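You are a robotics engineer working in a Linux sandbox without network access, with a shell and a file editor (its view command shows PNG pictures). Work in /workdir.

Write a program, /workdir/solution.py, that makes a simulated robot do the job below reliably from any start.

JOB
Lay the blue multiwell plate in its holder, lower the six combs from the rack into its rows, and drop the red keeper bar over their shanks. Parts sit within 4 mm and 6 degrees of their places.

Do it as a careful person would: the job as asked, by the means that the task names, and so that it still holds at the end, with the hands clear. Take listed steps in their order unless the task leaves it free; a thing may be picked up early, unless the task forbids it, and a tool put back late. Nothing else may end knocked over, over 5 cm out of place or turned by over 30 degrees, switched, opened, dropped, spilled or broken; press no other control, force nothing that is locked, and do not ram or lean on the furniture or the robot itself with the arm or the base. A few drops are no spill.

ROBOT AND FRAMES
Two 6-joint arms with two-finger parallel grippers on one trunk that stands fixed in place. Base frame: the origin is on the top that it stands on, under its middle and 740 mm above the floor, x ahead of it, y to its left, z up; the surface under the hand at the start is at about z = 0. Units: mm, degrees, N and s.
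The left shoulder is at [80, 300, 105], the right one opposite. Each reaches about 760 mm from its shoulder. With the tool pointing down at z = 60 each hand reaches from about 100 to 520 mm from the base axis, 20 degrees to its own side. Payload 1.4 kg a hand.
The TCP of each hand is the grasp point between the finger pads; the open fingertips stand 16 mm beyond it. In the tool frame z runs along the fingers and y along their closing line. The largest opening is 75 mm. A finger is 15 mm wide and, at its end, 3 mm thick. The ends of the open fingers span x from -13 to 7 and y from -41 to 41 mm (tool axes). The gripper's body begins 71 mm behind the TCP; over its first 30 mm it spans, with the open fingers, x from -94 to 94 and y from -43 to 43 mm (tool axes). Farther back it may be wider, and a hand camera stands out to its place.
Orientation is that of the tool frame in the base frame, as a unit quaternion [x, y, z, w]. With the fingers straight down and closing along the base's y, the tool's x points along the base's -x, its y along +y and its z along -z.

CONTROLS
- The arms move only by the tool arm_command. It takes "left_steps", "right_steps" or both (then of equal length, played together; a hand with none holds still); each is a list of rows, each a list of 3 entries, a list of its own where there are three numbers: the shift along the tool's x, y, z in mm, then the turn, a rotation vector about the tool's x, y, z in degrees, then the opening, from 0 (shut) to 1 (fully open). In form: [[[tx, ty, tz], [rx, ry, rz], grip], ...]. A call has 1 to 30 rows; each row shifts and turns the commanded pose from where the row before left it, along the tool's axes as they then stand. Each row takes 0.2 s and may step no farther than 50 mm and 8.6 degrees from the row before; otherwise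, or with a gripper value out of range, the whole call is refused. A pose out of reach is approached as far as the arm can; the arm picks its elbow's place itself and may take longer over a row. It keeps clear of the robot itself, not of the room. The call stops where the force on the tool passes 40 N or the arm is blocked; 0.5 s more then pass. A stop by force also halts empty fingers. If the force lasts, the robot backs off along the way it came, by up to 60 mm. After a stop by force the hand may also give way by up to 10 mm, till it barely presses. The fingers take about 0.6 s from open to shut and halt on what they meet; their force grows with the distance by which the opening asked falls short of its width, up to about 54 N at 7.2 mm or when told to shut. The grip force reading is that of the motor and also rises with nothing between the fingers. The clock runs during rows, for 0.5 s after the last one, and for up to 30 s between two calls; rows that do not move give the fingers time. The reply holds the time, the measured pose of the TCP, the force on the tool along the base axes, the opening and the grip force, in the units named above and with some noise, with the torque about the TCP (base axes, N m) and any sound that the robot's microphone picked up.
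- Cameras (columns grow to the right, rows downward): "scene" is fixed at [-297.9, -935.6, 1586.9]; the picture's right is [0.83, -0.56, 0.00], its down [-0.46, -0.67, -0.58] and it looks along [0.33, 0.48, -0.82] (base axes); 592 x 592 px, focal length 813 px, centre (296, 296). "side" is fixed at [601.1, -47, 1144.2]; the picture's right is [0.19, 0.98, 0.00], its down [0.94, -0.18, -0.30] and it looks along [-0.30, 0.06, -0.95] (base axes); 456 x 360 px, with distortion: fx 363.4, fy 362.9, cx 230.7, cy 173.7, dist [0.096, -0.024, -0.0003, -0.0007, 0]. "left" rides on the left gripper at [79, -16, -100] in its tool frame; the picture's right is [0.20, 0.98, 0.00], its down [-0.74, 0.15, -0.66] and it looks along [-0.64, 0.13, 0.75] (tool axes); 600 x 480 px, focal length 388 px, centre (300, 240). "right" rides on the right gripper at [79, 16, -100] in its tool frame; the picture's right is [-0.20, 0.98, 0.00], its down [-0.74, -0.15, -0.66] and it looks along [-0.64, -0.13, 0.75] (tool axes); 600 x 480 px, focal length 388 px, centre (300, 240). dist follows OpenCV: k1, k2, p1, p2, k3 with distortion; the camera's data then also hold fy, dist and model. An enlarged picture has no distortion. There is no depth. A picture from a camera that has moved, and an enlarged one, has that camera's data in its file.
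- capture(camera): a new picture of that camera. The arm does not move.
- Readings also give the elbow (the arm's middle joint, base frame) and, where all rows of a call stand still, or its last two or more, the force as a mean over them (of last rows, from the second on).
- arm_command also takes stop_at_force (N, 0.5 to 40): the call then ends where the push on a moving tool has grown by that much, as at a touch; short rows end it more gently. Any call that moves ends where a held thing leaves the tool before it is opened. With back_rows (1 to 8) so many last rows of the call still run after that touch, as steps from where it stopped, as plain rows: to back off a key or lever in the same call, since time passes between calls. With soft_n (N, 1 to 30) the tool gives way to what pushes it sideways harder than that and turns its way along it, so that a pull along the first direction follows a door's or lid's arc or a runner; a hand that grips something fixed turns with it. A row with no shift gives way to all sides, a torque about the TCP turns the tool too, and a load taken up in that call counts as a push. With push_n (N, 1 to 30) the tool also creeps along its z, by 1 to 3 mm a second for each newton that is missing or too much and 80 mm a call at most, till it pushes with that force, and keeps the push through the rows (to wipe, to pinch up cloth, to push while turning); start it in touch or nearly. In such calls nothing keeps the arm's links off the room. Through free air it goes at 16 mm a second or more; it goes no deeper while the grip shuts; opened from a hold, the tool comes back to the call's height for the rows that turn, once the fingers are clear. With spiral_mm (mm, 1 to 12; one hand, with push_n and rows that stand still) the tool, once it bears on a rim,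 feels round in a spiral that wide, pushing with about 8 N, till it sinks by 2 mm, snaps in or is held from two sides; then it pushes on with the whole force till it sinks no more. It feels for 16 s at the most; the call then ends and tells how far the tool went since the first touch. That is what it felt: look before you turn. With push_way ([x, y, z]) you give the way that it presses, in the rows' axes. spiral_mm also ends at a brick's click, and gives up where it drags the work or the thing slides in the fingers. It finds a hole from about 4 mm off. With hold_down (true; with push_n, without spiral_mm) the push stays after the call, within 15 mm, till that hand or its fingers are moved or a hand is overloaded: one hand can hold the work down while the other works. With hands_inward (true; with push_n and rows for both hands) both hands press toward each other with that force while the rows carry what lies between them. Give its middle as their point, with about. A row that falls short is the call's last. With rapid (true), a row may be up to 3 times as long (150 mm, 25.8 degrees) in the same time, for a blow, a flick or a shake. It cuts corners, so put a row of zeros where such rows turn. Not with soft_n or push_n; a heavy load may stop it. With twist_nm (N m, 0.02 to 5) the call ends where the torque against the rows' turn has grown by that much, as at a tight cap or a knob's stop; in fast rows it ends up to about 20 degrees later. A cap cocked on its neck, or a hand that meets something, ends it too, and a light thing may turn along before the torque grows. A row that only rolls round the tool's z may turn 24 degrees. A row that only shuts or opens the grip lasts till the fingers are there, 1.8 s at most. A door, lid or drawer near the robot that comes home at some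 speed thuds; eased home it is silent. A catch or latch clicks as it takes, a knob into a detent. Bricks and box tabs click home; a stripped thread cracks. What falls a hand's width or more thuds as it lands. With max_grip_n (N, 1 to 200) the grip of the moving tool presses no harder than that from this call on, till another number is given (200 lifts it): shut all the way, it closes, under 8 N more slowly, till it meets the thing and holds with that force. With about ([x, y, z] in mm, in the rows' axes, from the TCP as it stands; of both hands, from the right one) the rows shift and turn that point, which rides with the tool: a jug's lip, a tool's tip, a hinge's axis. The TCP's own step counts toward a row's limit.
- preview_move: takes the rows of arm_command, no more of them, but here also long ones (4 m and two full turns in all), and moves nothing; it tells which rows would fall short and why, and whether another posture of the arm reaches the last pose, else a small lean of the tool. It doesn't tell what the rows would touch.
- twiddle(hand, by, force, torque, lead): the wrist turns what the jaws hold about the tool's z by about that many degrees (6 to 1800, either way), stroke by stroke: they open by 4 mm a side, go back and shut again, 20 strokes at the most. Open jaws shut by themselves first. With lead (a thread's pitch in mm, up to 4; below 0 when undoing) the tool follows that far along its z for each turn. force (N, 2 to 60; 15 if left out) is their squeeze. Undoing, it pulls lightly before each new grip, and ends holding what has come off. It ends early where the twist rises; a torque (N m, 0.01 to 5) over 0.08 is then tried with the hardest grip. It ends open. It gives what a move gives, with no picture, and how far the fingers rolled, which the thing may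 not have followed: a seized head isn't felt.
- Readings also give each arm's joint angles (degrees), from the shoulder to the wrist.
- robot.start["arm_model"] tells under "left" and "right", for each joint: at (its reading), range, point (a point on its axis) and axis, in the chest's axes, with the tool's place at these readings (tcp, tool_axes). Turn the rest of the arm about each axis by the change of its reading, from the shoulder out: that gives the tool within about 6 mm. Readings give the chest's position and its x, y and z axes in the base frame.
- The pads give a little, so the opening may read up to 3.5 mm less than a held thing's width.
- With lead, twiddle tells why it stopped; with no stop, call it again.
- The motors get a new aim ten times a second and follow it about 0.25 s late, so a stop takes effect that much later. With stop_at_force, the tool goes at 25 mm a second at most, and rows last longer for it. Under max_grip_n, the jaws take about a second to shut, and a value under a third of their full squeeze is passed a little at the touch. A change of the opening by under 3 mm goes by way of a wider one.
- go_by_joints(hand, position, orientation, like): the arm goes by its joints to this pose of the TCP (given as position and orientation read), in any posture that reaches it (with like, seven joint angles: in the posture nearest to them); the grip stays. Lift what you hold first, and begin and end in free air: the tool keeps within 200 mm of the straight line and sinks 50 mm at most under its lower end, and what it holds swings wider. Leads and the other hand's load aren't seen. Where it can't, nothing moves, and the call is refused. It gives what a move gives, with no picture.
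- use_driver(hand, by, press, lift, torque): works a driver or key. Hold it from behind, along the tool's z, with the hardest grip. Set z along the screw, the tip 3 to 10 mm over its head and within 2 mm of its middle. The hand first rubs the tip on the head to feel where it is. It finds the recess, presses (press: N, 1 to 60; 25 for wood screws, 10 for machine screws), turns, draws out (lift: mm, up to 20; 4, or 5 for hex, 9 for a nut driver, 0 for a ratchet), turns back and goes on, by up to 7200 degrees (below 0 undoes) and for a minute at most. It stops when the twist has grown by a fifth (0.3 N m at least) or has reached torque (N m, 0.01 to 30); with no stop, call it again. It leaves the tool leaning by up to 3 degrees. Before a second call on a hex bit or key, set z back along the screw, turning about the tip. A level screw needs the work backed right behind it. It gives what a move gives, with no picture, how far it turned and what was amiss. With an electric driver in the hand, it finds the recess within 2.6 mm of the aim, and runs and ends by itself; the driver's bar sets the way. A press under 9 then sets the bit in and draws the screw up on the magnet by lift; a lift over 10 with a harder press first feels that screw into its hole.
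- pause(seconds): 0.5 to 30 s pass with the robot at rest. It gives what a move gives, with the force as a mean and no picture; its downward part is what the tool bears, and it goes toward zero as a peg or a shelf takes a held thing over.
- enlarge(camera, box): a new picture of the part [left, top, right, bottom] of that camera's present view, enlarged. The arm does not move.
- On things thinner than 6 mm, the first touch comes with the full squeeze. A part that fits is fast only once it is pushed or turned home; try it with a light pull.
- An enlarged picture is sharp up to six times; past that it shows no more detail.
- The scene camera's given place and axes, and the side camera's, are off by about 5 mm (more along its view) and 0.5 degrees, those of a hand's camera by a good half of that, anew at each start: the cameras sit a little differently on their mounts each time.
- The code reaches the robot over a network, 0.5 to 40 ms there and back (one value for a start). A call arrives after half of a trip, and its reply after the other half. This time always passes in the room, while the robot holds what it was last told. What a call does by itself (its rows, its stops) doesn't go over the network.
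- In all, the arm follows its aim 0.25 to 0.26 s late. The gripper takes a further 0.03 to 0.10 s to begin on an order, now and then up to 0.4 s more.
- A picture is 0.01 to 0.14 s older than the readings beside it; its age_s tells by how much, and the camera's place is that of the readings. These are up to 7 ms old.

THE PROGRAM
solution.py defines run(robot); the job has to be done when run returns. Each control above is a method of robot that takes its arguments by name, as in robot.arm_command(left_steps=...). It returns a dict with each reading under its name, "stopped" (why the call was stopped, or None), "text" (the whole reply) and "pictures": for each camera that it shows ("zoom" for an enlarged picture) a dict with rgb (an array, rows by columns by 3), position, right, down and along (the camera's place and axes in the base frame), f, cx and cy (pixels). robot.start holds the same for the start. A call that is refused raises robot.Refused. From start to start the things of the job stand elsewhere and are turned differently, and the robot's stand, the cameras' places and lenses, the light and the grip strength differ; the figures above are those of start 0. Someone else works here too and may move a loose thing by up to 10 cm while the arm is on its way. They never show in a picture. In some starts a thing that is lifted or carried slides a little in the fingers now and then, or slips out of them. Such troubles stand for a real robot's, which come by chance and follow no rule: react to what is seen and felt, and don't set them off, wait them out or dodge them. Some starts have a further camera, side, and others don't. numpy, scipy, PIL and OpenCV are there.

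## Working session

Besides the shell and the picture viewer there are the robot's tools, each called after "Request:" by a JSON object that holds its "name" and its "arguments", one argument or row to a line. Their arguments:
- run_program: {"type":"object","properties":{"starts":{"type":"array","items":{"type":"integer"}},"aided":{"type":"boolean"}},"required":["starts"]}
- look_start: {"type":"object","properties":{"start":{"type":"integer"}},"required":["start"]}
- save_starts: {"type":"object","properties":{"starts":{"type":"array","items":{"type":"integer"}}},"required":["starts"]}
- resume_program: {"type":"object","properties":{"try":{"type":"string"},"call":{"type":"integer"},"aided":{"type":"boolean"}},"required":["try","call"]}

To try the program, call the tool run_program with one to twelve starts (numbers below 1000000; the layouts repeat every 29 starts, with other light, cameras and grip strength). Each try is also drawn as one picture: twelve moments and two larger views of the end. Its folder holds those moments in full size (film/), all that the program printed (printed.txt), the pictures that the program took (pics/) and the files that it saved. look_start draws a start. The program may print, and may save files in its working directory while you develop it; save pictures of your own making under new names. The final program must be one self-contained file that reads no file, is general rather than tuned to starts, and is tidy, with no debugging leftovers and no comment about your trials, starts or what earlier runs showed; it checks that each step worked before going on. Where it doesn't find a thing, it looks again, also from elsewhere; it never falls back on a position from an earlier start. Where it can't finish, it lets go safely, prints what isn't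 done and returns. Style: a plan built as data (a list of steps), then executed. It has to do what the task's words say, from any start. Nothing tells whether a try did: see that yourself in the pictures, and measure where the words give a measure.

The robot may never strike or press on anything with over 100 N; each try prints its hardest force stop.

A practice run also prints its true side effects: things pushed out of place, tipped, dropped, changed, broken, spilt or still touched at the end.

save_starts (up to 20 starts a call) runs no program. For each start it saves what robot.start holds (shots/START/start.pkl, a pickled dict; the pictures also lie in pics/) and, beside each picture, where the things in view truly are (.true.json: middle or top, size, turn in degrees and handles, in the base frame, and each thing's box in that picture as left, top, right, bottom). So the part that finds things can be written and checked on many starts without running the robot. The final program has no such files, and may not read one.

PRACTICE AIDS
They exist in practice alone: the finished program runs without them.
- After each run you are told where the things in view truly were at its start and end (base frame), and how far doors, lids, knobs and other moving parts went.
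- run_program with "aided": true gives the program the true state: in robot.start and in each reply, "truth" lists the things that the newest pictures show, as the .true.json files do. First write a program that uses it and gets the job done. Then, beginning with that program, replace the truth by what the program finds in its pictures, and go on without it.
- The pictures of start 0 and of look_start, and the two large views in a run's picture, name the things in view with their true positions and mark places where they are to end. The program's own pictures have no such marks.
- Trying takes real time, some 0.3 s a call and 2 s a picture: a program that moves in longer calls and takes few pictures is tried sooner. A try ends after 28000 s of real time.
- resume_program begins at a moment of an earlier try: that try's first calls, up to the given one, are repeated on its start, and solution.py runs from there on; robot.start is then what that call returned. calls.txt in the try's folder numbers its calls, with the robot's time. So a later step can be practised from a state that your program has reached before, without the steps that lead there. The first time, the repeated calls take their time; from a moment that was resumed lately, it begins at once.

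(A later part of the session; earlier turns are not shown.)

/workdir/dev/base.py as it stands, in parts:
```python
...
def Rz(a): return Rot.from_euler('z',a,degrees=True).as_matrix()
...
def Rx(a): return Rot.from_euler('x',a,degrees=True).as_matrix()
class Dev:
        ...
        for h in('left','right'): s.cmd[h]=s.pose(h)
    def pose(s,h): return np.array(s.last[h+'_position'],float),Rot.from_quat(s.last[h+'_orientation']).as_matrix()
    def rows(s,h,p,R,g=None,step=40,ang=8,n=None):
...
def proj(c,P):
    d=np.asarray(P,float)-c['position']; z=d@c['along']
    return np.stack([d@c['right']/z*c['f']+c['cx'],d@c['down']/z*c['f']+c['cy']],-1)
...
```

View /workdir/v/a.png

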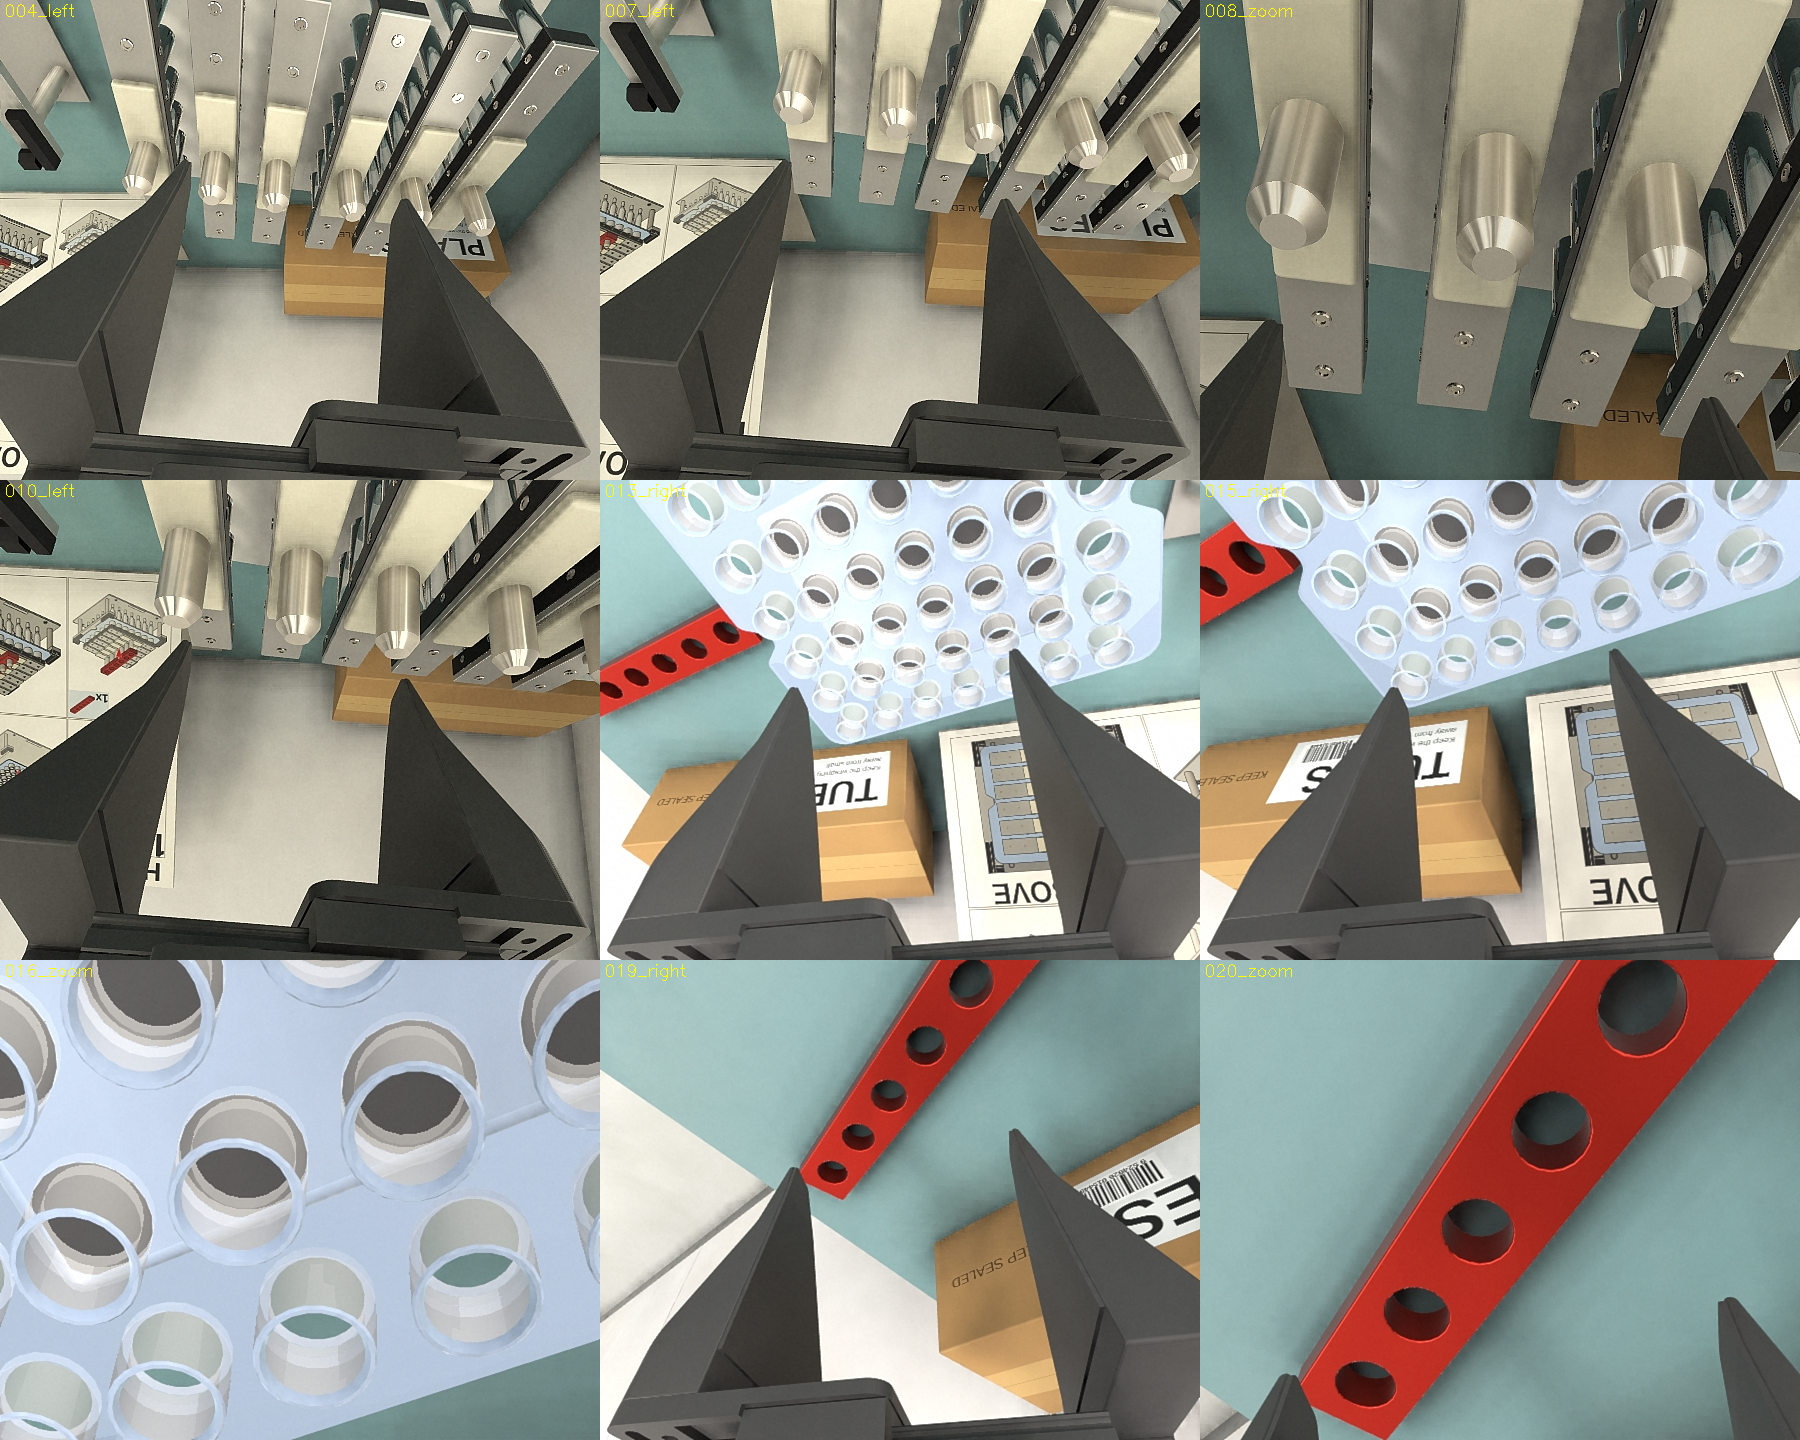

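View /workdir/v/b.png

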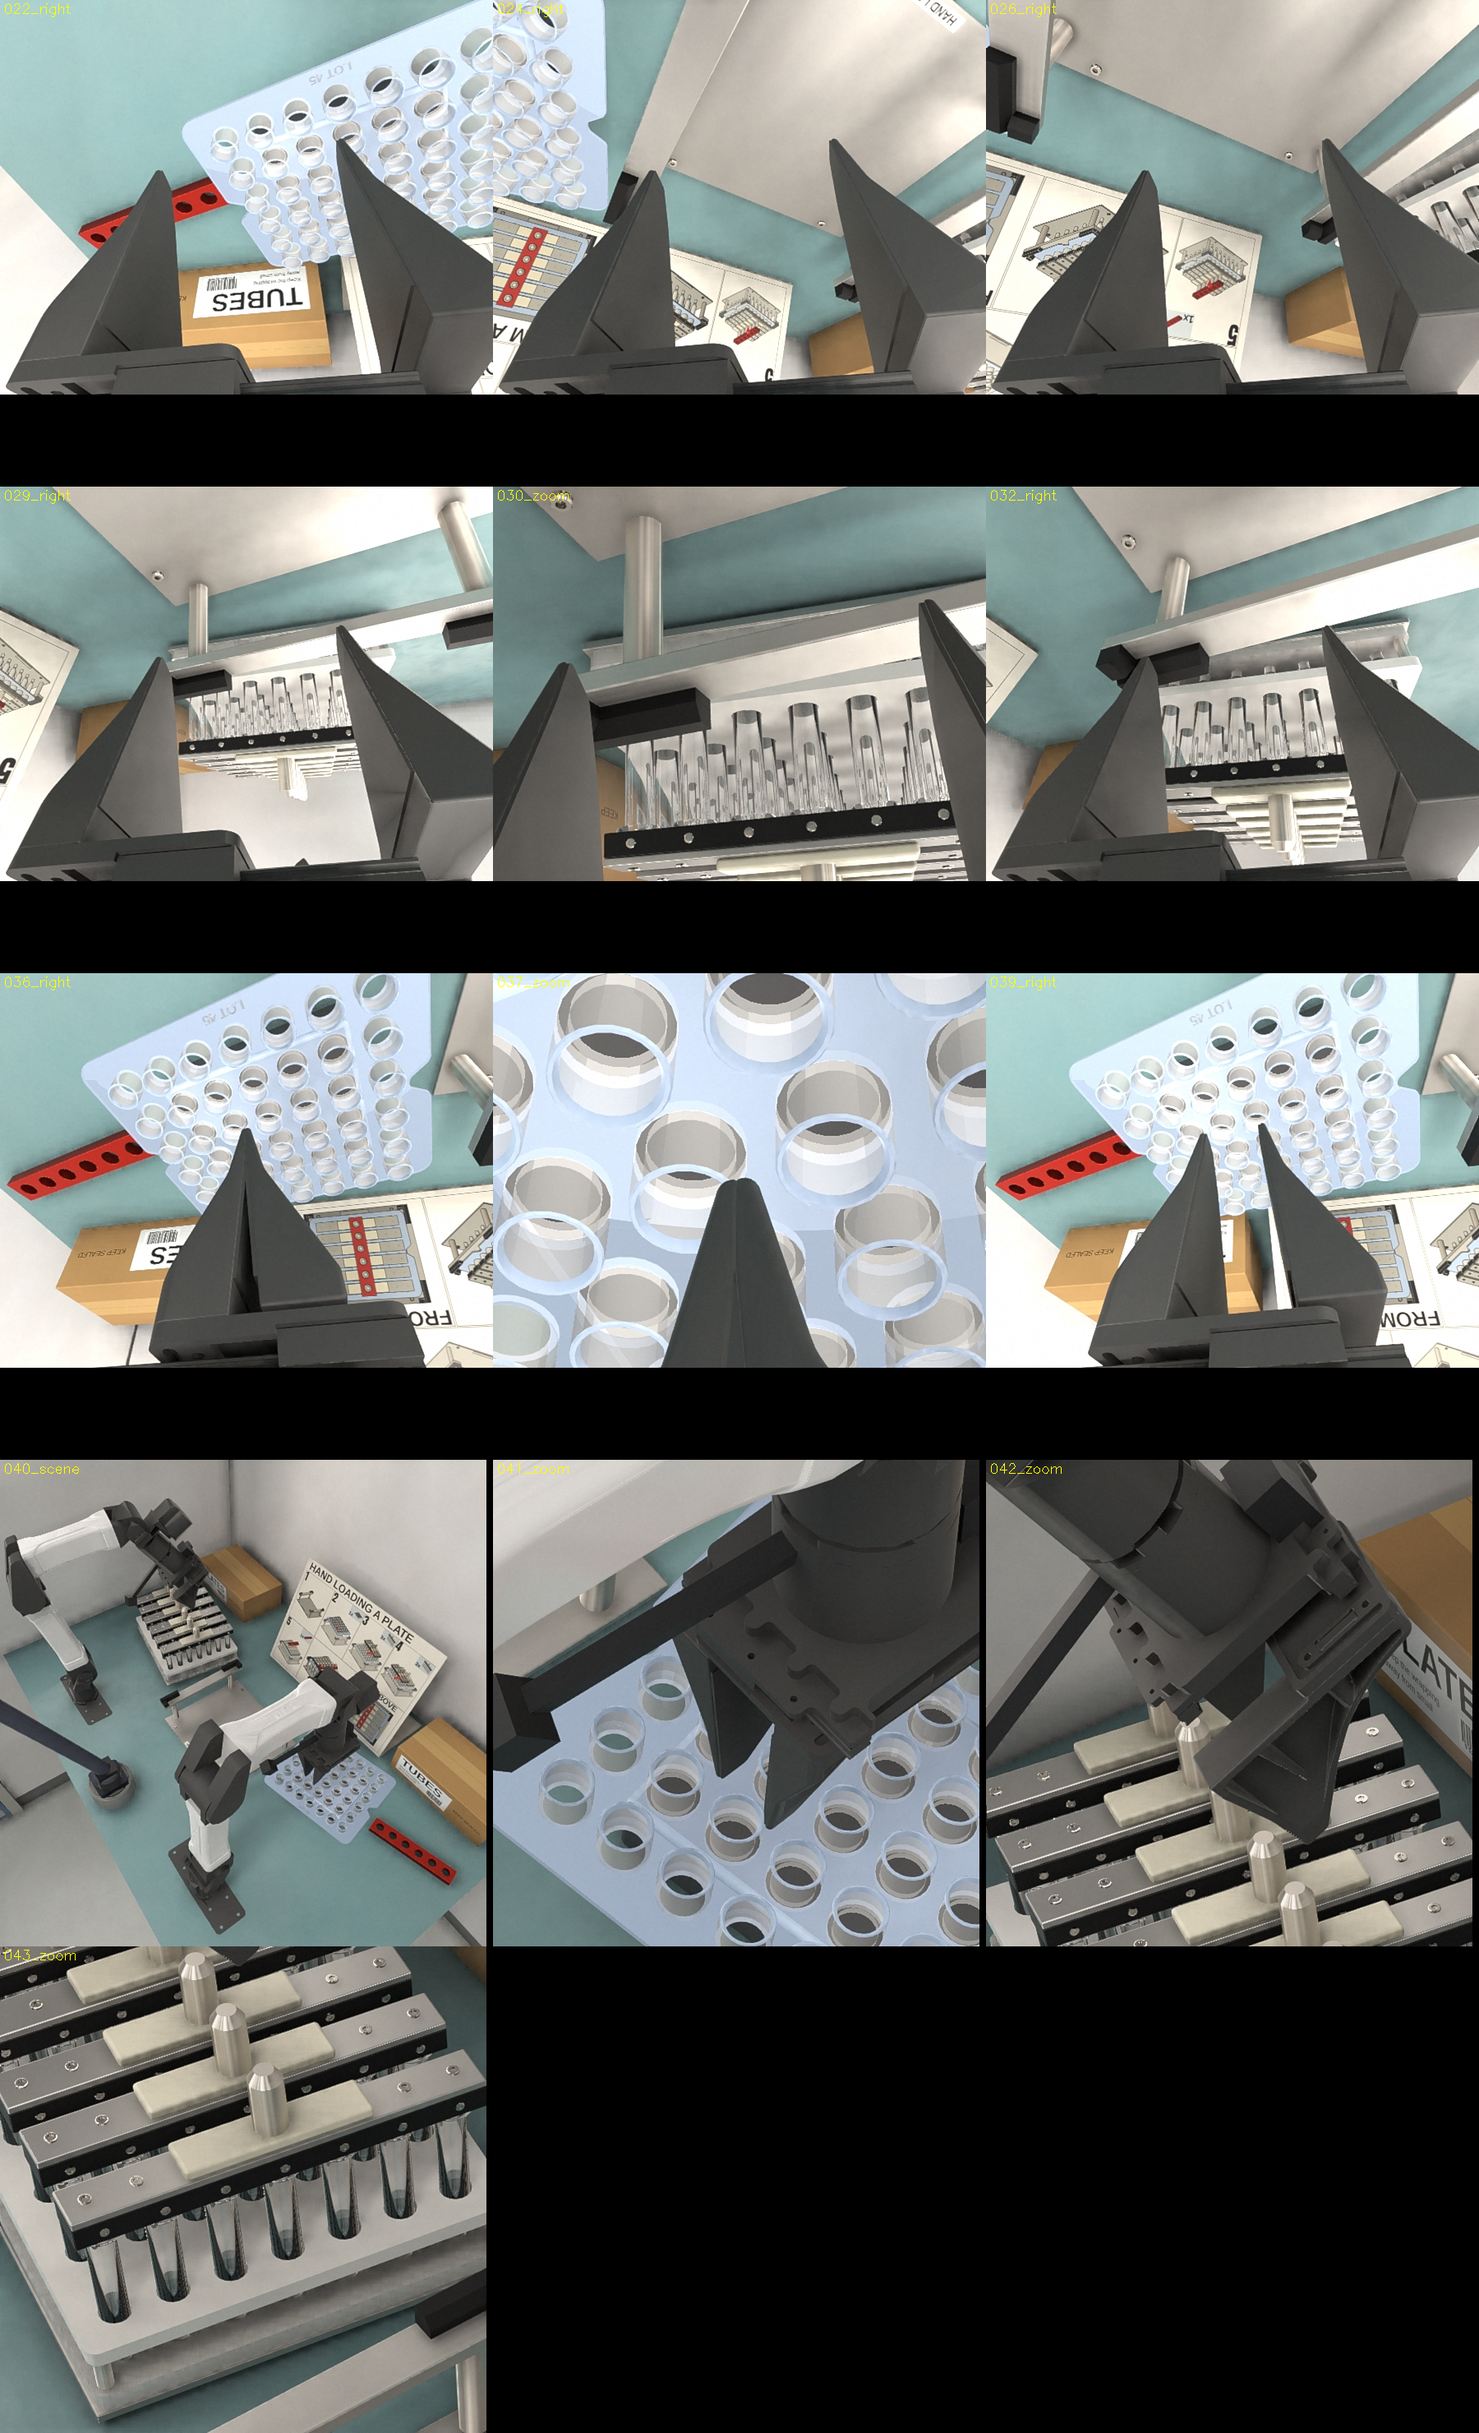

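```bash
cd /workdir; cat > dev/u.py <<'E'
import sys,json,os,glob; sys.path.insert(0,'/workdir/dev')
from base import *
np.set_printoptions(suppress=True,precision=2,linewidth=170)
def load(run,name):
    d=glob.glob(f'/workdir/runs/{run:03d}_*')[0] if isinstance(run,int) else run
    f=glob.glob(f'{d}/pics/{name}*.png')[0]
    c=json.load(open(f[:-4]+'.json'))
    for k in('position','right','down','along'): c[k]=np.array(c[k],float)
    c['rgb']=cv2.imread(f)[:,:,::-1].copy()
    return c
def ray(c,u,v):
    return c['along']+c['right']*(u-c['cx'])/c['f']+c['down']*(v-c['cy'])/c['f']
def onz(c,u,v,z):
    r=ray(c,u,v); return c['position']+r*(z-c['position'][2])/r[2]
def crop(c,box,k=4,grid=10,gamma=1):
    x0,y0,x1,y1=box
    im=cv2.resize(c['rgb'][y0:y1,x0:x1,::-1],None,fx=k,fy=k,interpolation=cv2.INTER_CUBIC)
    im=(255*(im/255.)**gamma).astype(np.uint8)
    for x in range((x0//grid+1)*grid,x1,grid):
        X=int((x-x0)*k); cv2.line(im,(X,0),(X,6),(0,255,255)); 
        if x%(2*grid)==0: cv2.putText(im,str(x),(X-12,18),0,.4,(0,255,255))
        for y in range((y0//grid+1)*grid,y1,grid): cv2.circle(im,(X,int((y-y0)*k)),1,(0,200,255),-1)
    for y in range((y0//grid+1)*grid,y1,grid):
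        if y%(2*grid)==0: cv2.putText(im,str(y),(2,int((y-y0)*k)+4),0,.4,(0,255,255))
    return im
def tile(ims,n,out):
    H=max(i.shape[0] for i in ims);W=max(i.shape[1] for i in ims)
    r=(len(ims)+n-1)//n
    c=np.zeros((r*H,n*W,3),np.uint8)
    for k,i in enumerate(ims): c[k//n*H:k//n*H+i.shape[0],k%n*W:k%n*W+i.shape[1]]=i
    cv2.imwrite(out,c)
E
cat > dev/m1.py <<'E'
from u import *
c=load(3,'012')
for u,v in((79,311),(340,170),(552,401),(268,571)): print('base',onz(c,u,v,3))
for z in (60,70,80):
  print(z,[onz(c,u,v,z) for u,v in((62,238),(335,95),(563,331),(263,510))])
c=load(3,'014')
for u,v in((115,297),(278,127),(524,297),(365,494),(318,150),(244,155)): print('plate',onz(c,u,v,53))
c=load(3,'015')
for u,v in((168,181),(506,413),(152,130),(563,410),(110,186),(520,468)): print('bar',onz(c,u,v,14))
c=load(4,'007')
px=np.array([(194,112),(296,130),(384,146),(488,161),(588,177)],float)
P=np.array([[365,206,154],[371,247,154],[377,283,154],[384,330,154],[390,372,154]])
print(proj(c,P)-px)
print([onz(c,u,v,154) for u,v in px])
c=load(3,'012')
tile([crop(c,(50,195,150,285),5,gamma=.5),crop(c,(270,85,370,175),5,gamma=.5),crop(c,(475,295,575,385),5,gamma=.5),crop(c,(240,445,340,535),5,gamma=.5)],2,'v/a.png')
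E
python3 dev/m1.py
```

```text
base [207.06  97.15   3.  ]
base [433.07  96.21   3.  ]
base [ 431.51 -156.8     3.  ]
base [ 202.85 -150.28    3.  ]
60 [array([214.2 , 118.07,  60.  ]), array([444.46, 117.77,  60.  ]), array([ 445.08, -143.87,   60.  ]), array([ 209.23, -139.64,   60.  ])]
70 [array([211.45, 110.42,  70.  ]), array([439.23, 110.12,  70.  ]), array([ 439.84, -148.7 ,   70.  ]), array([ 206.53, -144.51,   70.  ])]
80 [array([208.7 , 102.77,  80.  ]), array([434.  , 102.47,  80.  ]), array([ 434.61, -153.53,   80.  ]), array([ 203.83, -149.39,   80.  ])]
plate [ 318.29 -228.4    53.  ]
plate [ 466.2  -196.07   53.  ]
plate [ 502.24 -360.39   53.  ]
plate [ 352.36 -393.49   53.  ]
plate [ 474.54 -221.83   53.  ]
plate [ 437.14 -199.25   53.  ]
bar [ 437.92 -431.61   14.  ]
bar [ 476.62 -577.89   14.  ]
bar [ 448.91 -411.49   14.  ]
bar [ 495.88 -590.27   14.  ]
bar [ 416.58 -419.     14.  ]
bar [ 464.19 -595.11   14.  ]
[[ -4.7   14.08]
 [ -2.58  14.82]
 [ -4.85  15.62]
 [ -3.76  19.71]
 [-15.51  19.29]]
[array([358.28, 209.07, 154.  ]), array([363.56, 247.82, 154.  ]), array([368.61, 283.22, 154.  ]), array([372.87, 326.81, 154.  ]), array([378.03, 371.23, 154.  ])]
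```

View /workdir/v/a.png

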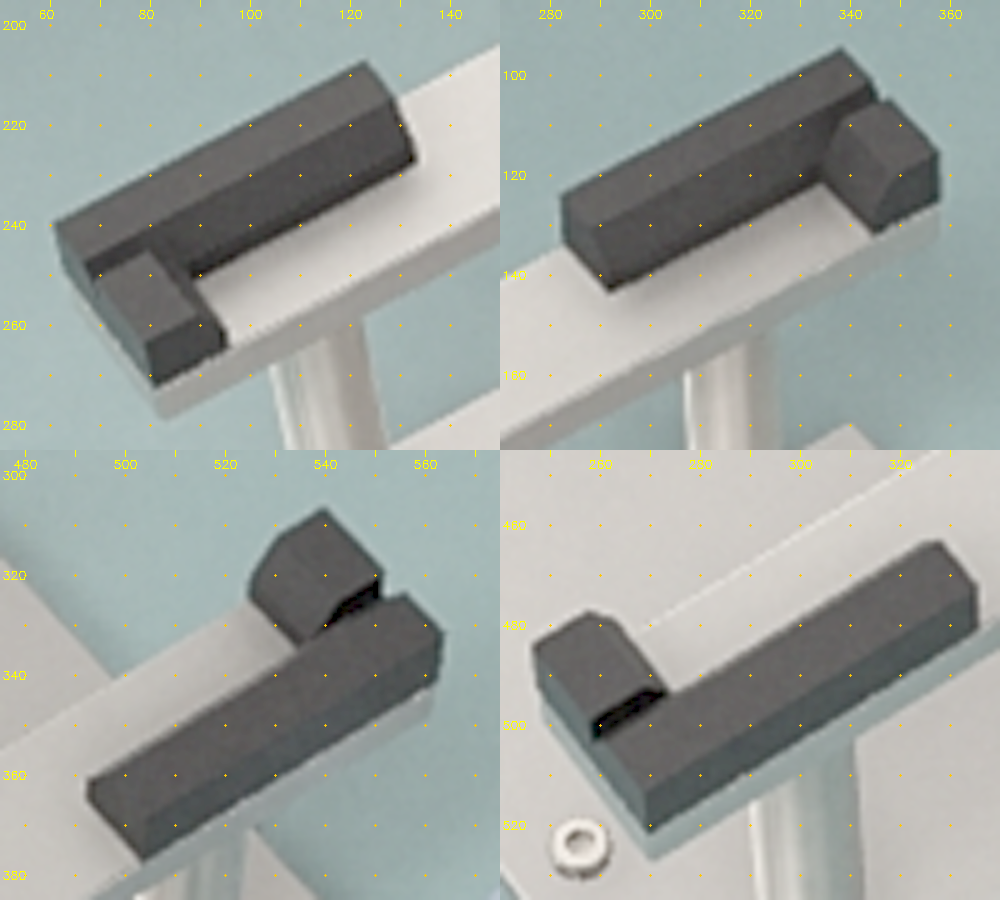

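```bash
cd /workdir; cat > dev/m2.py <<'E'
from u import *
c=load(4,'043')
tile([crop(c,(50,260,210,420),4,gamma=.7),crop(c,(290,110,450,270),4,gamma=.7),crop(c,(432,110,592,270),4,gamma=.7)],3,'v/a.png')
E
python3 dev/m2.py
```

```text
(no output)
```

View /workdir/v/a.png

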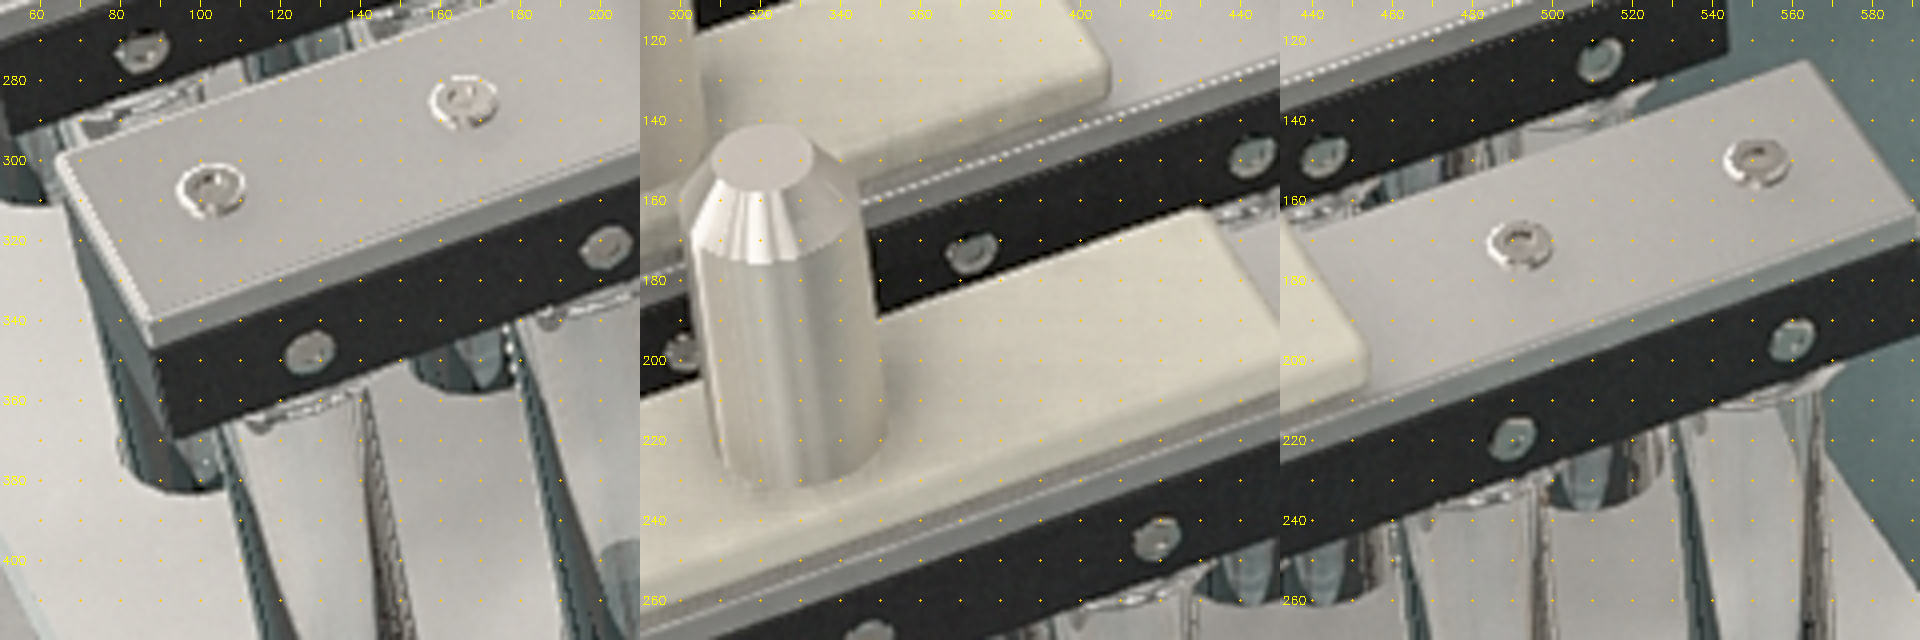

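```bash
cd /workdir; cat > dev/m3.py <<'E'
from u import *
from scipy.optimize import least_squares
def solve(c,pts,par,p0,R0,w=.3):
    ks=list(par)
    def f(x):
        v=dict(zip(ks,x[6:])); P=np.array([eval(e,dict(v)) for e,_ in pts],float)
        W=P@(Rot.from_rotvec(x[3:6],degrees=True).as_matrix()@R0).T+p0+x[:3]
        return np.r_[(proj(c,W)-np.array([q for _,q in pts])).ravel(),x[:3]*w*np.array([.2,.2,1]),x[3:6]*w]
    r=least_squares(f,np.r_[np.zeros(6),list(par.values())])
    print(r.x[:6],{k:round(v,1) for k,v in zip(ks,r.x[6:])},np.abs(r.fun).max())
c=load(4,'043')
pts=[('(-99,12,a)',(64,299)),('(-99,-12,a)',(87,341)),('(-99,-12,b)',(88.5,347)),('(-99,-12,c)',(93,369.5)),('(99,12,a)',(564,125)),
('(-s1,0,a+1)',(102.5,306.5)),('(-s2,0,a+1)',(166,284.5)),('(s1,0,a+1)',(551,149.5)),('(s2,0,a+1)',(492,170)),('(0,0,0)',(320.5,149.3)),
('(-3*p,-12.5,d)',(127.5,348.3)),('(-2*p,-12.5,d)',(201.5,321.5)),('(p,-12.5,d)',(419.3,244.5)),('(2*p,-12.5,d)',(490,219.5)),('(3*p,-12.5,d)',(560,195)),
('(0,0,-36)',(329,218)),('(bx,by,-36)',(431.5,160.5)),('(bx,-by,-36)',(454,196)),('(bx,-by,a)',(454.5,206)),
('(0,0,ch)',(323,161.5)),('(-3*p,0,rk)',(140,487))]
solve(c,pts,dict(a=-42,b=-45,c=-57,s1=85,s2=60,p=28,d=-50,bx=40,by=11,ch=-8,rk=-108),np.array([365,206,154.]),Rz(-9)@Rx(-2))
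print('scale',np.linalg.norm(c['position']-[365,206,150])/c['f'])
c=load(3,'012')
pts=[('(-X,Y,hb)',(61,239.4)),('(-X+L,Y,hb)',(123,207)),('(-X+L,Y-wt,hb)',(128,213.4)),('(-X+L,Y-wb,0)',(133.4,227)),('(-X+wb,Y-wb,0)',(88.6,250.6)),('(-X+wb,S,0)',(95.6,264.6)),('(-X,S,0)',(81,272.6)),('(-X,S,hb)',(79.2,262)),('(-X,S,-t)',(82.6,278.6)),
('(X,Y,hb)',(338.2,94.4)),('(X-L,Y,hb)',(282.4,125)),('(X-L,Y,0)',(282.6,135)),('(X-L,Y-wb,0)',(292,143.4)),('(X-wb,Y-wb,0)',(334.4,121.6)),('(X-wb,S,0)',(344.8,132)),('(X,S,0)',(358,125)),('(X,S,hb)',(357.6,115.4)),
('(X,-S,hb)',(539.6,306.4)),('(X-wb,-S,0)',(525,325)),('(X,-Y,hb)',(563.8,331)),('(X,-Y,0)',(562.4,340.6)),('(X-L,-Y,0)',(503.4,377)),('(X-L,-Y+wb,0)',(492.6,364.2)),
('(-X,-Y,0)',(270.4,521.4)),('(-X,-S,hb)',(246.6,484.6)),('(-X+L,-Y,0)',(335.6,480.6)),('(-X+L,-Y,hb)',(335.2,472)),('(-X+L,-Y+wt,hb)',(327.4,463)),
('(-BX,BY,-H)',(79,311)),('(BX,BY,-H)',(340,170)),('(BX,-BY,-H)',(552,401)),('(-BX,-BY,-H)',(268,571))]
solve(c,pts,dict(X=114,Y=128,hb=12,L=55,wt=8,wb=12,S=100,t=6,BX=114,BY=125,H=60),np.array([320,-25,65.]),np.eye(3))
E
python3 dev/m3.py
```

```text
[13.88 -6.47 -3.93  3.   -0.63  0.17] {'a': np.float64(-41.4), 'b': np.float64(-44.3), 'c': np.float64(-56.2), 's1': np.float64(88.5), 's2': np.float64(64.3), 'p': np.float64(28.6), 'd': np.float64(-51.1), 'bx': np.float64(44.9), 'by': np.float64(9.8), 'ch': np.float64(-7.3), 'rk': np.float64(-140.8)} 2.802603368739426
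scale 0.35938366019736034
[ 2.63  1.84  0.09 -0.05 -0.04 -0.44] {'X': np.float64(114.8), 'Y': np.float64(128.4), 'hb': np.float64(10.5), 'L': np.float64(48.8), 'wt': np.float64(7.6), 'wb': np.float64(11.9), 'S': np.float64(103.9), 't': np.float64(7.9), 'BX': np.float64(115.1), 'BY': np.float64(126.2), 'H': np.float64(71.8)} 4.105746762728586
```

```bash
cd /workdir; mkdir -p src; cat > src/10_geom.py <<'E'
import time

import cv2
import numpy as np
from scipy.optimize import least_squares
from scipy.spatial import ConvexHull
from scipy.spatial.transform import Rotation

inv = np.linalg.inv
norm = np.linalg.norm


# ---------------------------------------------------------------- poses (4 x 4, mm and degrees)

def pose(p=(0, 0, 0), rotvec=(0, 0, 0)):
    T = np.eye(4)
    T[:3, :3] = cv2.Rodrigues(np.radians(np.array(rotvec, float)))[0]
    T[:3, 3] = p
    return T


def level(x, y, z, yaw=0.0):
    return pose((x, y, z), (0, 0, yaw))


def shifted(T, x=0.0, y=0.0, z=0.0):
    return pose((x, y, z)) @ T


def tool_pose(p, heading, lean):
    """Fingers down, their tips swung out by `lean` toward the compass direction `heading`."""
    return level(*p, heading) @ pose(rotvec=(0, 180 - lean, 0))


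def apply(T, points):
    return np.asarray(points, float) @ T[:3, :3].T + T[:3, 3]


def turn_of(T):
    return Rotation.from_matrix(T[:3, :3]).as_rotvec(degrees=True)


def yaw_of(T):
    return np.degrees(np.arctan2(T[1, 0], T[0, 0]))


def tilt_of(T):
    return np.degrees(np.arccos(np.clip(T[2, 2], -1, 1)))


def wrap(angle, period=360.0):
    return (angle + period / 2) % period - period / 2


def between(A, B):
    """Shift and turn (six numbers, common axes) that take pose A to pose B."""
    return np.r_[B[:3, 3] - A[:3, 3], turn_of(B @ inv(A))]


def moved(T, step):
    """Pose T shifted by step[:3] and turned about its own origin by step[3:], in common axes."""
    out = pose(rotvec=step[3:]) @ T
    out[:3, 3] = T[:3, 3] + step[:3]
    return out


E
cat > src/20_shapes.py <<'E'
# ---------------------------------------------------------------- outlines of solids

DARK, BLUE, RED, BRIGHT, CREAM, ANY = range(6)


class Solid:
    """A convex body. It hides what lies behind it; with a look, its outline is also sought in pictures."""

    def __init__(self, corners, look=None, capped=False, spacing=5.0):
        hull = ConvexHull(np.array(corners, float))
        self.corners = hull.points[hull.vertices]
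        self.centre = self.corners.mean(0)
        self.radius = norm(self.corners - self.centre, axis=1).max()
        self.planes = np.unique(hull.equations.round(5), axis=0)
        self.look, self.capped = look, capped
        rows = []
        for i, neighbours in enumerate(hull.neighbors if look is not None else []):
            for k, j in enumerate(neighbours):
                if j > i and hull.equations[i, :3] @ hull.equations[j, :3] < 0.9999:
                    a, b = hull.points[np.delete(hull.simplices[i], k)]
                    rows += [np.r_[p, d, hull.equations[i, :3], hull.equations[j, :3]]
                             for p, d in dots_along(a, b, spacing)]
        self.edges = np.array(rows).reshape(-1, 4, 3)

    def outline(self, eye):
        p, d, n1, n2 = self.edges.transpose(1, 0, 2)
        front = [(((eye - p) * n).sum(1) > 0) & ~(self.capped & (n[:, 2] > 0.99)) for n in (n1, n2)]
        keep = front[0] != front[1]
        n = np.where(front[0][:, None], n1, n2)[keep]
        inward = np.cross(n, d[keep])
        inward *= np.sign(((self.centre - p[keep]) * inward).sum(1))[:, None]
        return p[keep], d[keep], inward


class Rim:
    """A flat closed line on an upper face, with the look on its left side."""

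    def __init__(self, corners, look, spacing=5.0):
        corners = np.array(corners, float)
        rows = [np.r_[p, d] for a, b in zip(corners, np.roll(corners, -1, 0)) for p, d in dots_along(a, b, spacing)]
        self.p, self.d = np.array(rows).reshape(-1, 2, 3).transpose(1, 0, 2)
        self.look = look

    def outline(self, eye):
        return self.p, self.d, np.cross((0, 0, 1), self.d)


def dots_along(a, b, spacing):
    count = max(1, round(norm(b - a) / spacing))
    return [(a + (b - a) * (i + 0.5) / count, (b - a) / norm(b - a)) for i in range(count)]


def box(x0, x1, y0, y1, z0, z1):
    return [(x, y, z) for x in (x0, x1) for y in (y0, y1) for z in (z0, z1)]


def circle(x, y, z, radius, count=16):
    a = (np.arange(count) + 0.5) * 2 * np.pi / count
    return [(x + radius * c, y + radius * s, z) for c, s in zip(np.cos(a), np.sin(a))]


def hole(x, y, z, radius, look, count=10):
    return Rim(circle(x, y, z, radius / np.cos(np.pi / count), count)[::-1], look, spacing=99)


def hidden(points, eye, solids):
    """Which points the solids hide from the eye (all in the solids' frame)."""
    out = np.zeros(len(points), bool)
    ray = points - eye
    length = norm(ray, axis=1)
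    ray = ray / length[:, None]
    for solid in solids:
        if not isinstance(solid, Solid):
            continue
        along = ray @ (solid.centre - eye)
        near = np.flatnonzero(~out & (norm(solid.centre - eye) ** 2 - along ** 2 < solid.radius ** 2))
        slope = ray[near] @ solid.planes[:, :3].T
        height = solid.planes[:, :3] @ eye + solid.planes[:, 3] + 0.15
        reach = -height / np.where(np.abs(slope) < 1e-9, 1e-9, slope)
        enter = np.where(slope < 0, reach, 0).max(1)
        leave = np.where(slope >= 0, reach, 1e9).min(1)
        out[near] = (enter < leave) & (enter < length[near])
    return out


E
cat > src/40_view.py <<'E'
# ---------------------------------------------------------------- pictures and fitting

class View:
    """A picture, its camera's pose, and what stands in the way as (shape, pose) pairs."""

    def __init__(self, picture, blocks=()):
        self.T = np.eye(4)
        axes = np.array([picture[k] for k in ("right", "down", "along")], float).T
        self.T[:3, :3] = Rotation.from_matrix(axes).as_matrix()
        self.T[:3, 3] = picture["position"]
        self.f, self.centre = picture["f"], np.array([picture["cx"], picture["cy"]]) - 0.5
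        self.rgb = np.asarray(picture["rgb"])
        if picture.get("dist") is not None:
            K = np.array([[self.f, 0, self.centre[0]], [0, picture.get("fy", self.f), self.centre[1]], [0, 0, 1]])
            self.rgb = cv2.undistort(self.rgb, K, np.array(picture["dist"], float), None,
                                     np.array([K[0], [0, self.f, self.centre[1]], K[2]]))
        self.size = np.array(self.rgb.shape[1::-1])
        self.blocks = list(blocks)
        self.slopes = {}

    def project(self, points):
        q = (np.asarray(points, float) - self.T[:3, 3]) @ self.T[:3, :3]
        return q[..., :2] / np.maximum(q[..., 2:], 1.0) * self.f + self.centre

    def on_plane(self, pixels, z):
        pixels = np.atleast_2d(pixels)
        ray = np.c_[(pixels - self.centre) / self.f, np.ones(len(pixels))] @ self.T[:3, :3].T
        return self.T[:3, 3] + ray * (z - self.T[2, 3]) / np.minimum(ray[:, 2:], -1e-3)

    def channels(self):
        r, g, b = self.rgb.astype(np.float32).transpose(2, 0, 1)
        grey = (r + g + b) / 3
        light = np.log(grey + 20)
        return np.dstack([-light, 4 * (b - g) / (grey + 40), (r - g) / (grey + 40),
                          2 * np.log(r + 20), 5 * (g - b) / (grey + 40), 3 * light])

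    def gradients(self, blur):
        """Per look, the size of a step along the columns and along the rows."""
        if blur not in self.slopes:
            soft = cv2.GaussianBlur(self.channels(), (0, 0), blur)
            gain = 2.5 * np.hypot(blur, 0.8)
            self.slopes[blur] = [np.ascontiguousarray(np.dstack([gain * g for g in np.gradient(soft[..., k])[::-1]]))
                                 for k in range(soft.shape[2])]
        return self.slopes[blur]

    def contrast(self, pixels, inward, look, blur):
        """How well an edge shows (0 to 1) at pixels (dots by trials by 2), for each dot's look and inward side."""
        out = np.zeros(pixels.shape[:2], np.float32)
        for k in np.unique(look):
            pick = look == k
            g = cv2.remap(self.gradients(blur)[k], pixels[pick].astype(np.float32), None, cv2.INTER_LINEAR)
            n = inward[pick].reshape(pick.sum(), -1, 2)
            across = g[..., 0] * n[..., 0] + g[..., 1] * n[..., 1]
            aslant = np.abs(g[..., 0] * n[..., 1] - g[..., 1] * n[..., 0])
            value = np.maximum((np.abs(across) if k == ANY else across) - aslant, 0)
            out[pick] = value / (value + 0.3)
        return out

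    def dots(self, shape, T, margin=3):
        """The shape's visible outline: points, tangents and inward sides in its own frame, and their looks."""
        eye = apply(inv(T), self.T[:3, 3])
        parts = [(*s.outline(eye), s.look) for s in shape if s.look is not None]
        p, d, inward = (np.vstack([part[k] for part in parts]) for k in range(3))
        look = np.concatenate([[part[3]] * len(part[0]) for part in parts]).astype(int)
        world = apply(T, p)
        pixels = self.project(world)
        keep = np.flatnonzero(((pixels >= margin) & (pixels < self.size - 1 - margin)).all(1)
                              & ((world - self.T[:3, 3]) @ self.T[:3, 2] > 20))
        for other, place in [(shape, T)] + self.blocks:
            back = inv(place)
            keep = keep[~hidden(apply(back, world[keep]), apply(back, self.T[:3, 3]), other)]
        return p[keep], d[keep], inward[keep], look[keep]

    def normals(self, T, p, d, inward):
        """Pixels of the dots and their inward unit normals in the picture."""
        pixels = self.project(apply(T, p))
        t = self.project(apply(T, p + 0.5 * d)) - pixels
        n = t[:, ::-1] * (1, -1) / (norm(t, axis=1, keepdims=True) + 1e-9)
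        side = ((self.project(apply(T, p + 0.5 * inward)) - pixels) * n).sum(1)
        return pixels, n * np.where(side < 0, -1, 1)[:, None]

    def match(self, shape, T, reach, blur):
        """For each visible dot, the likeliest edge within `reach` pixels across it."""
        p, d, inward, look = self.dots(shape, T)
        if not len(p):
            return p, np.zeros((0, 2)), np.zeros((0, 2)), np.zeros(0)
        pixels, n = self.normals(T, p, d, inward)
        step = blur / 2
        offsets = np.arange(-np.ceil(reach / step) - 1, np.ceil(reach / step) + 2) * step
        line = pixels[:, None] + offsets[None, :, None] * n[:, None]
        side = n[:, None, ::-1] * (1, -1) * 1.5
        value = sum(self.contrast(line + k * side, n, look, blur) for k in (-1, 0, 1)) / 3
        before, at, after = value[:, :-2], value[:, 1:-1], value[:, 2:]
        peak = np.where((at > before) & (at >= after), at, 0)
        best = (peak * np.exp(-0.7 * (offsets[1:-1] / reach) ** 2)).argmax(1)
        before, at, after, peak = (a[np.arange(len(p)), best] for a in (before, at, after, peak))
        fine = np.clip(0.5 * (before - after) / np.minimum(before - 2 * at + after, -1e-6), -0.5, 0.5)
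        return p, pixels + (offsets[1:-1][best] + fine * step)[:, None] * n, n, np.where(peak > 0.12, peak, 0)


class Fit:
    """A fitted pose, the share of its visible outline that lies on edges, and how well the pose is pinned down."""

    def __init__(self, T, share, count, spread):
        self.T, self.share, self.count, self.spread = T, share, count, spread


def refine(views, shape, T, slack=(10, 10, 10, 4, 4, 4), reaches=(10, 6, 4, 2.5, 2, 2), anchor=None):
    """Pull the shape's outline onto the edges in the views; `slack` is how far it may stray from the anchor."""
    anchor = T if anchor is None else anchor
    stiffness = np.diag(1.0 / np.array(slack, float) ** 2)
    for reach in reaches:
        found = [(view, *view.match(shape, T, reach, 1.0 if reach < 7 else 2.0)) for view in views]
        for _ in range(4):
            rows, errors, weights = [], [], []
            for view, p, target, n, strength in found:
                world = apply(T, p)
                q = (world - view.T[:3, 3]) @ view.T[:3, :3]
                pull = np.c_[n, -(n * q[:, :2]).sum(1) / q[:, 2]] * view.f / q[:, 2:] @ view.T[:3, :3].T
                rows.append(np.c_[pull, np.radians(np.cross(world - T[:3, 3], pull))])
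                errors.append(((target - view.project(world)) * n).sum(1))
                weights.append(strength)
            J, e, strength = np.vstack(rows), np.concatenate(errors), np.concatenate(weights)
            w = 0.3 * strength / (1 + (e / (0.4 * reach)) ** 2) ** 2
            H = J.T @ (J * w[:, None]) + stiffness
            T = moved(T, np.linalg.solve(H, J.T @ (w * e) + stiffness @ between(T, anchor)))
    good = (strength > 0.2) & (np.abs(e) < 1.2)
    return Fit(T, good.sum() / max(len(e), 1), int(good.sum()), np.sqrt(np.diag(inv(H))))


E
cat > dev/v.py <<'E'
from u import *
import glob as _g
for _f in sorted(_g.glob('/workdir/src/[0-4]*.py')): exec(open(_f).read())
def draw(view,items,k=1,box=None,gamma=1):
    im=view.rgb[:,:,::-1]
    im=(255*(im/255.)**gamma).astype(np.uint8)
    im=cv2.resize(im,None,fx=k,fy=k,interpolation=cv2.INTER_CUBIC)
    for shape,T in items:
        p,t,n,s=view.match(shape,T,2,1.0)
        if not len(p): continue
        px=view.project(apply(T,p)); e=np.abs(((t-px)*n).sum(1))
        for q,ok in zip(px,(s>.2)&(e<1.2)):
            cv2.circle(im,tuple(np.round(((q+.5)*k-.5)*8).astype(int)),8,(0,200,0) if ok else (255,0,255),-1,cv2.LINE_AA,3)
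    if box: im=im[box[1]*k:box[3]*k,box[0]*k:box[2]*k]
    return im
def calib(maker,par,obs,iters=(3,2,2,1.5)):
    "obs: list of [view,T]; refines dims and poses"
    par=dict(par); ks=list(par)
    for reach in iters:
        shape=maker(**par); A=np.eye(len(ks))*.05; b=np.zeros(len(ks)); sh=[]
        alt=[maker(**{**par,k:par[k]+.02}) for k in ks]
        for o in obs:
            v,T=o; f=refine([v],shape,T,reaches=(reach,reach),slack=(30,30,30,9,9,9)); T=o[1]=f.T; sh.append(round(f.share,2))
            p,t,n,s=v.match(shape,T,reach,1.0)
            px=v.project(apply(T,p)); e=((t-px)*n).sum(1); w=s/(1+(e/(.4*reach))**2)**2
            J=[]
            for a in alt:
                eye=apply(inv(T),v.T[:3,3]); q=np.vstack([z.outline(eye)[0] for z in a if z.look is not None])
                from scipy.spatial import cKDTree
                dd,i=cKDTree(q).query(p); q=np.where(dd[:,None]<.2,q[i],p)
                J.append(((v.project(apply(T,q))-px)*n).sum(1)/.02)
            J=np.array(J).T
            Jp=np.array([((v.project(apply(moved(T,np.eye(6)[i]*.01),p))-px)*n).sum(1)/.01 for i in range(6)]).T
            Hpp=Jp.T@(Jp*w[:,None])+np.eye(6)*1e-3; Hpd=Jp.T@(J*w[:,None])
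            A+=J.T@(J*w[:,None])-Hpd.T@inv(Hpp)@Hpd; b+=J.T@(w*e)-Hpd.T@inv(Hpp)@(Jp.T@(w*e))
        d=np.linalg.solve(A,b)
        for k,x in zip(ks,d): par[k]+=float(np.clip(x,-1,1))
        print({k:round(v,2) for k,v in par.items()},sh)
    print('sd',dict(zip(ks,np.sqrt(np.diag(inv(A))).round(2).tolist())))
    return par
E
cat > dev/c1.py <<'E'
from v import *
def plate(hx=115,hy=101,t=3,r=12,ri=8.3,H=19,px=28,py=30):
    pts=[]
    for sx,sy,a0 in((1,1,0),(-1,1,90),(-1,-1,180),(1,-1,270)):
        for a in np.radians(a0+np.arange(0,91,22.5)):
            pts+=[(sx*(hx-r)+r*np.cos(a),sy*(hy-r)+r*np.sin(a),z) for z in (0,t)]
    return [Solid(pts,BLUE)]+[hole(px*i,py*j,H,ri,BLUE) for i in range(-3,4) for j in np.arange(-2.5,3)]
sh=plate()
T0=level(405,-284,34,-77)
ims=[];obs=[]
def search(v,shape,T,span=60,yaws=np.arange(-6,7,2),dzs=(-10,-5,0,5,10)):
    best=(-1,None)
    g=np.stack(np.meshgrid(*[np.arange(-span,span+1,3)]*2),-1).reshape(-1,2)
    for yaw in yaws:
      for dz in dzs:
        U=moved(T,np.array([0,0,dz,0,0,yaw]))
        p,d,i,l=v.dots(shape,U); px,n=v.normals(U,p,d,i)
        s=v.contrast(px[:,None]+g[None],n,l,2.0).sum(0)
        k=s.argmax()
        if s[k]>best[0]:
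            dep=(U[:3,3]-v.T[:3,3])@v.T[:3,2]
            W=v.T@pose(rotvec=np.degrees([-g[k,1]/v.f,g[k,0]/v.f,0]))@inv(v.T)
            best=(s[k],W@U)
    return best[1]
for run,n in((3,'014'),(4,'013'),(4,'015'),(4,'022'),(4,'036'),(4,'039'),(4,'000_right')):
    v=View(load(run,n)); T=search(v,sh,T0); f=refine([v],sh,T); f=refine([v],sh,f.T)
    print(n,between(T0,f.T),f.share,f.count,f.spread)
    obs.append([v,f.T])
par=calib(plate,dict(hx=115,hy=101,t=3,r=12,ri=8.3,H=19,py=30),obs[:6])
sh=plate(**par)
for v,T in obs: print(between(T0,T))
tile([draw(v,[(sh,T)]) for v,T in obs[:6]],3,'v/a.png')
E
time python3 dev/c1.py
```

```text
014 [ 9.25 -7.79 -0.07 -0.26 -0.6  -0.79] 0.6841216216216216 405 [0.72 0.47 1.45 0.3  0.22 0.13]
013 [ 1.17  6.47  3.37  2.59 -0.41 -0.41] 0.41876430205949655 183 [0.37 0.25 0.49 0.27 0.32 0.23]
015 [ 0.36  3.6   2.59  2.56 -0.73 -0.96] 0.7255639097744361 193 [0.29 0.25 0.62 0.29 0.36 0.21]
022 [ 3.    5.9   5.15  1.53 -0.03 -0.9 ] 0.3657142857142857 192 [0.52 0.31 0.63 0.41 0.35 0.25]
036 [ 0.7   5.87  2.62  1.86 -0.19 -0.77] 0.4585537918871252 260 [0.33 0.2  0.39 0.23 0.33 0.15]
039 [ 0.35  5.91  2.87  1.89  0.04 -0.69] 0.3386243386243386 192 [0.36 0.26 0.45 0.29 0.4  0.19]
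000_right [ 0.19  4.31  3.38  2.34 -0.4  -1.  ] 0.5474137931034483 254 [0.24 0.16 0.32 0.19 0.25 0.15]
{'hx': 114.33, 'hy': 100.38, 't': 4.0, 'r': 13.0, 'ri': 8.07, 'H': 18.78, 'py': 29.99} [np.float64(0.71), np.float64(0.43), np.float64(0.73), np.float64(0.37), np.float64(0.47), np.float64(0.34)]
{'hx': 113.98, 'hy': 100.1, 't': 4.3, 'r': 13.43, 'ri': 7.96, 'H': 18.41, 'py': 29.98} [np.float64(0.94), np.float64(0.51), np.float64(0.83), np.float64(0.46), np.float64(0.57), np.float64(0.4)]
{'hx': 113.79, 'hy': 99.94, 't': 4.54, 'r': 13.5, 'ri': 7.91, 'H': 18.31, 'py': 29.97} [np.float64(0.97), np.float64(0.56), np.float64(0.85), np.float64(0.48), np.float64(0.61), np.float64(0.42)]
{'hx': 113.73, 'hy': 99.86, 't': 4.65, 'r': 13.49, 'ri': 7.89, 'H': 18.31, 'py': 29.97} [np.float64(0.97), np.float64(0.57), np.float64(0.85), np.float64(0.48), np.float64(0.61), np.float64(0.44)]
sd {'hx': 0.18, 'hy': 0.3, 't': 0.93, 'r': 0.57, 'ri': 0.04, 'H': 0.69, 'py': 0.06}
[  4.91 -10.74   8.32  -0.39  -0.26  -0.79]
[ 0.07  6.68  4.65  2.66  0.05 -0.7 ]
[ 0.1   3.4   4.26  2.81  0.05 -0.83]
[ 1.25  5.51  7.33  2.28 -0.24 -0.68]
[-0.41  5.43  3.94  2.56  0.17 -0.87]
[-0.83  5.58  4.27  2.55  0.3  -0.86]
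[ 0.19  4.31  3.38  2.34 -0.4  -1.  ]
real	0m10.272s
user	0m8.186s
sys	0m1.867s
```

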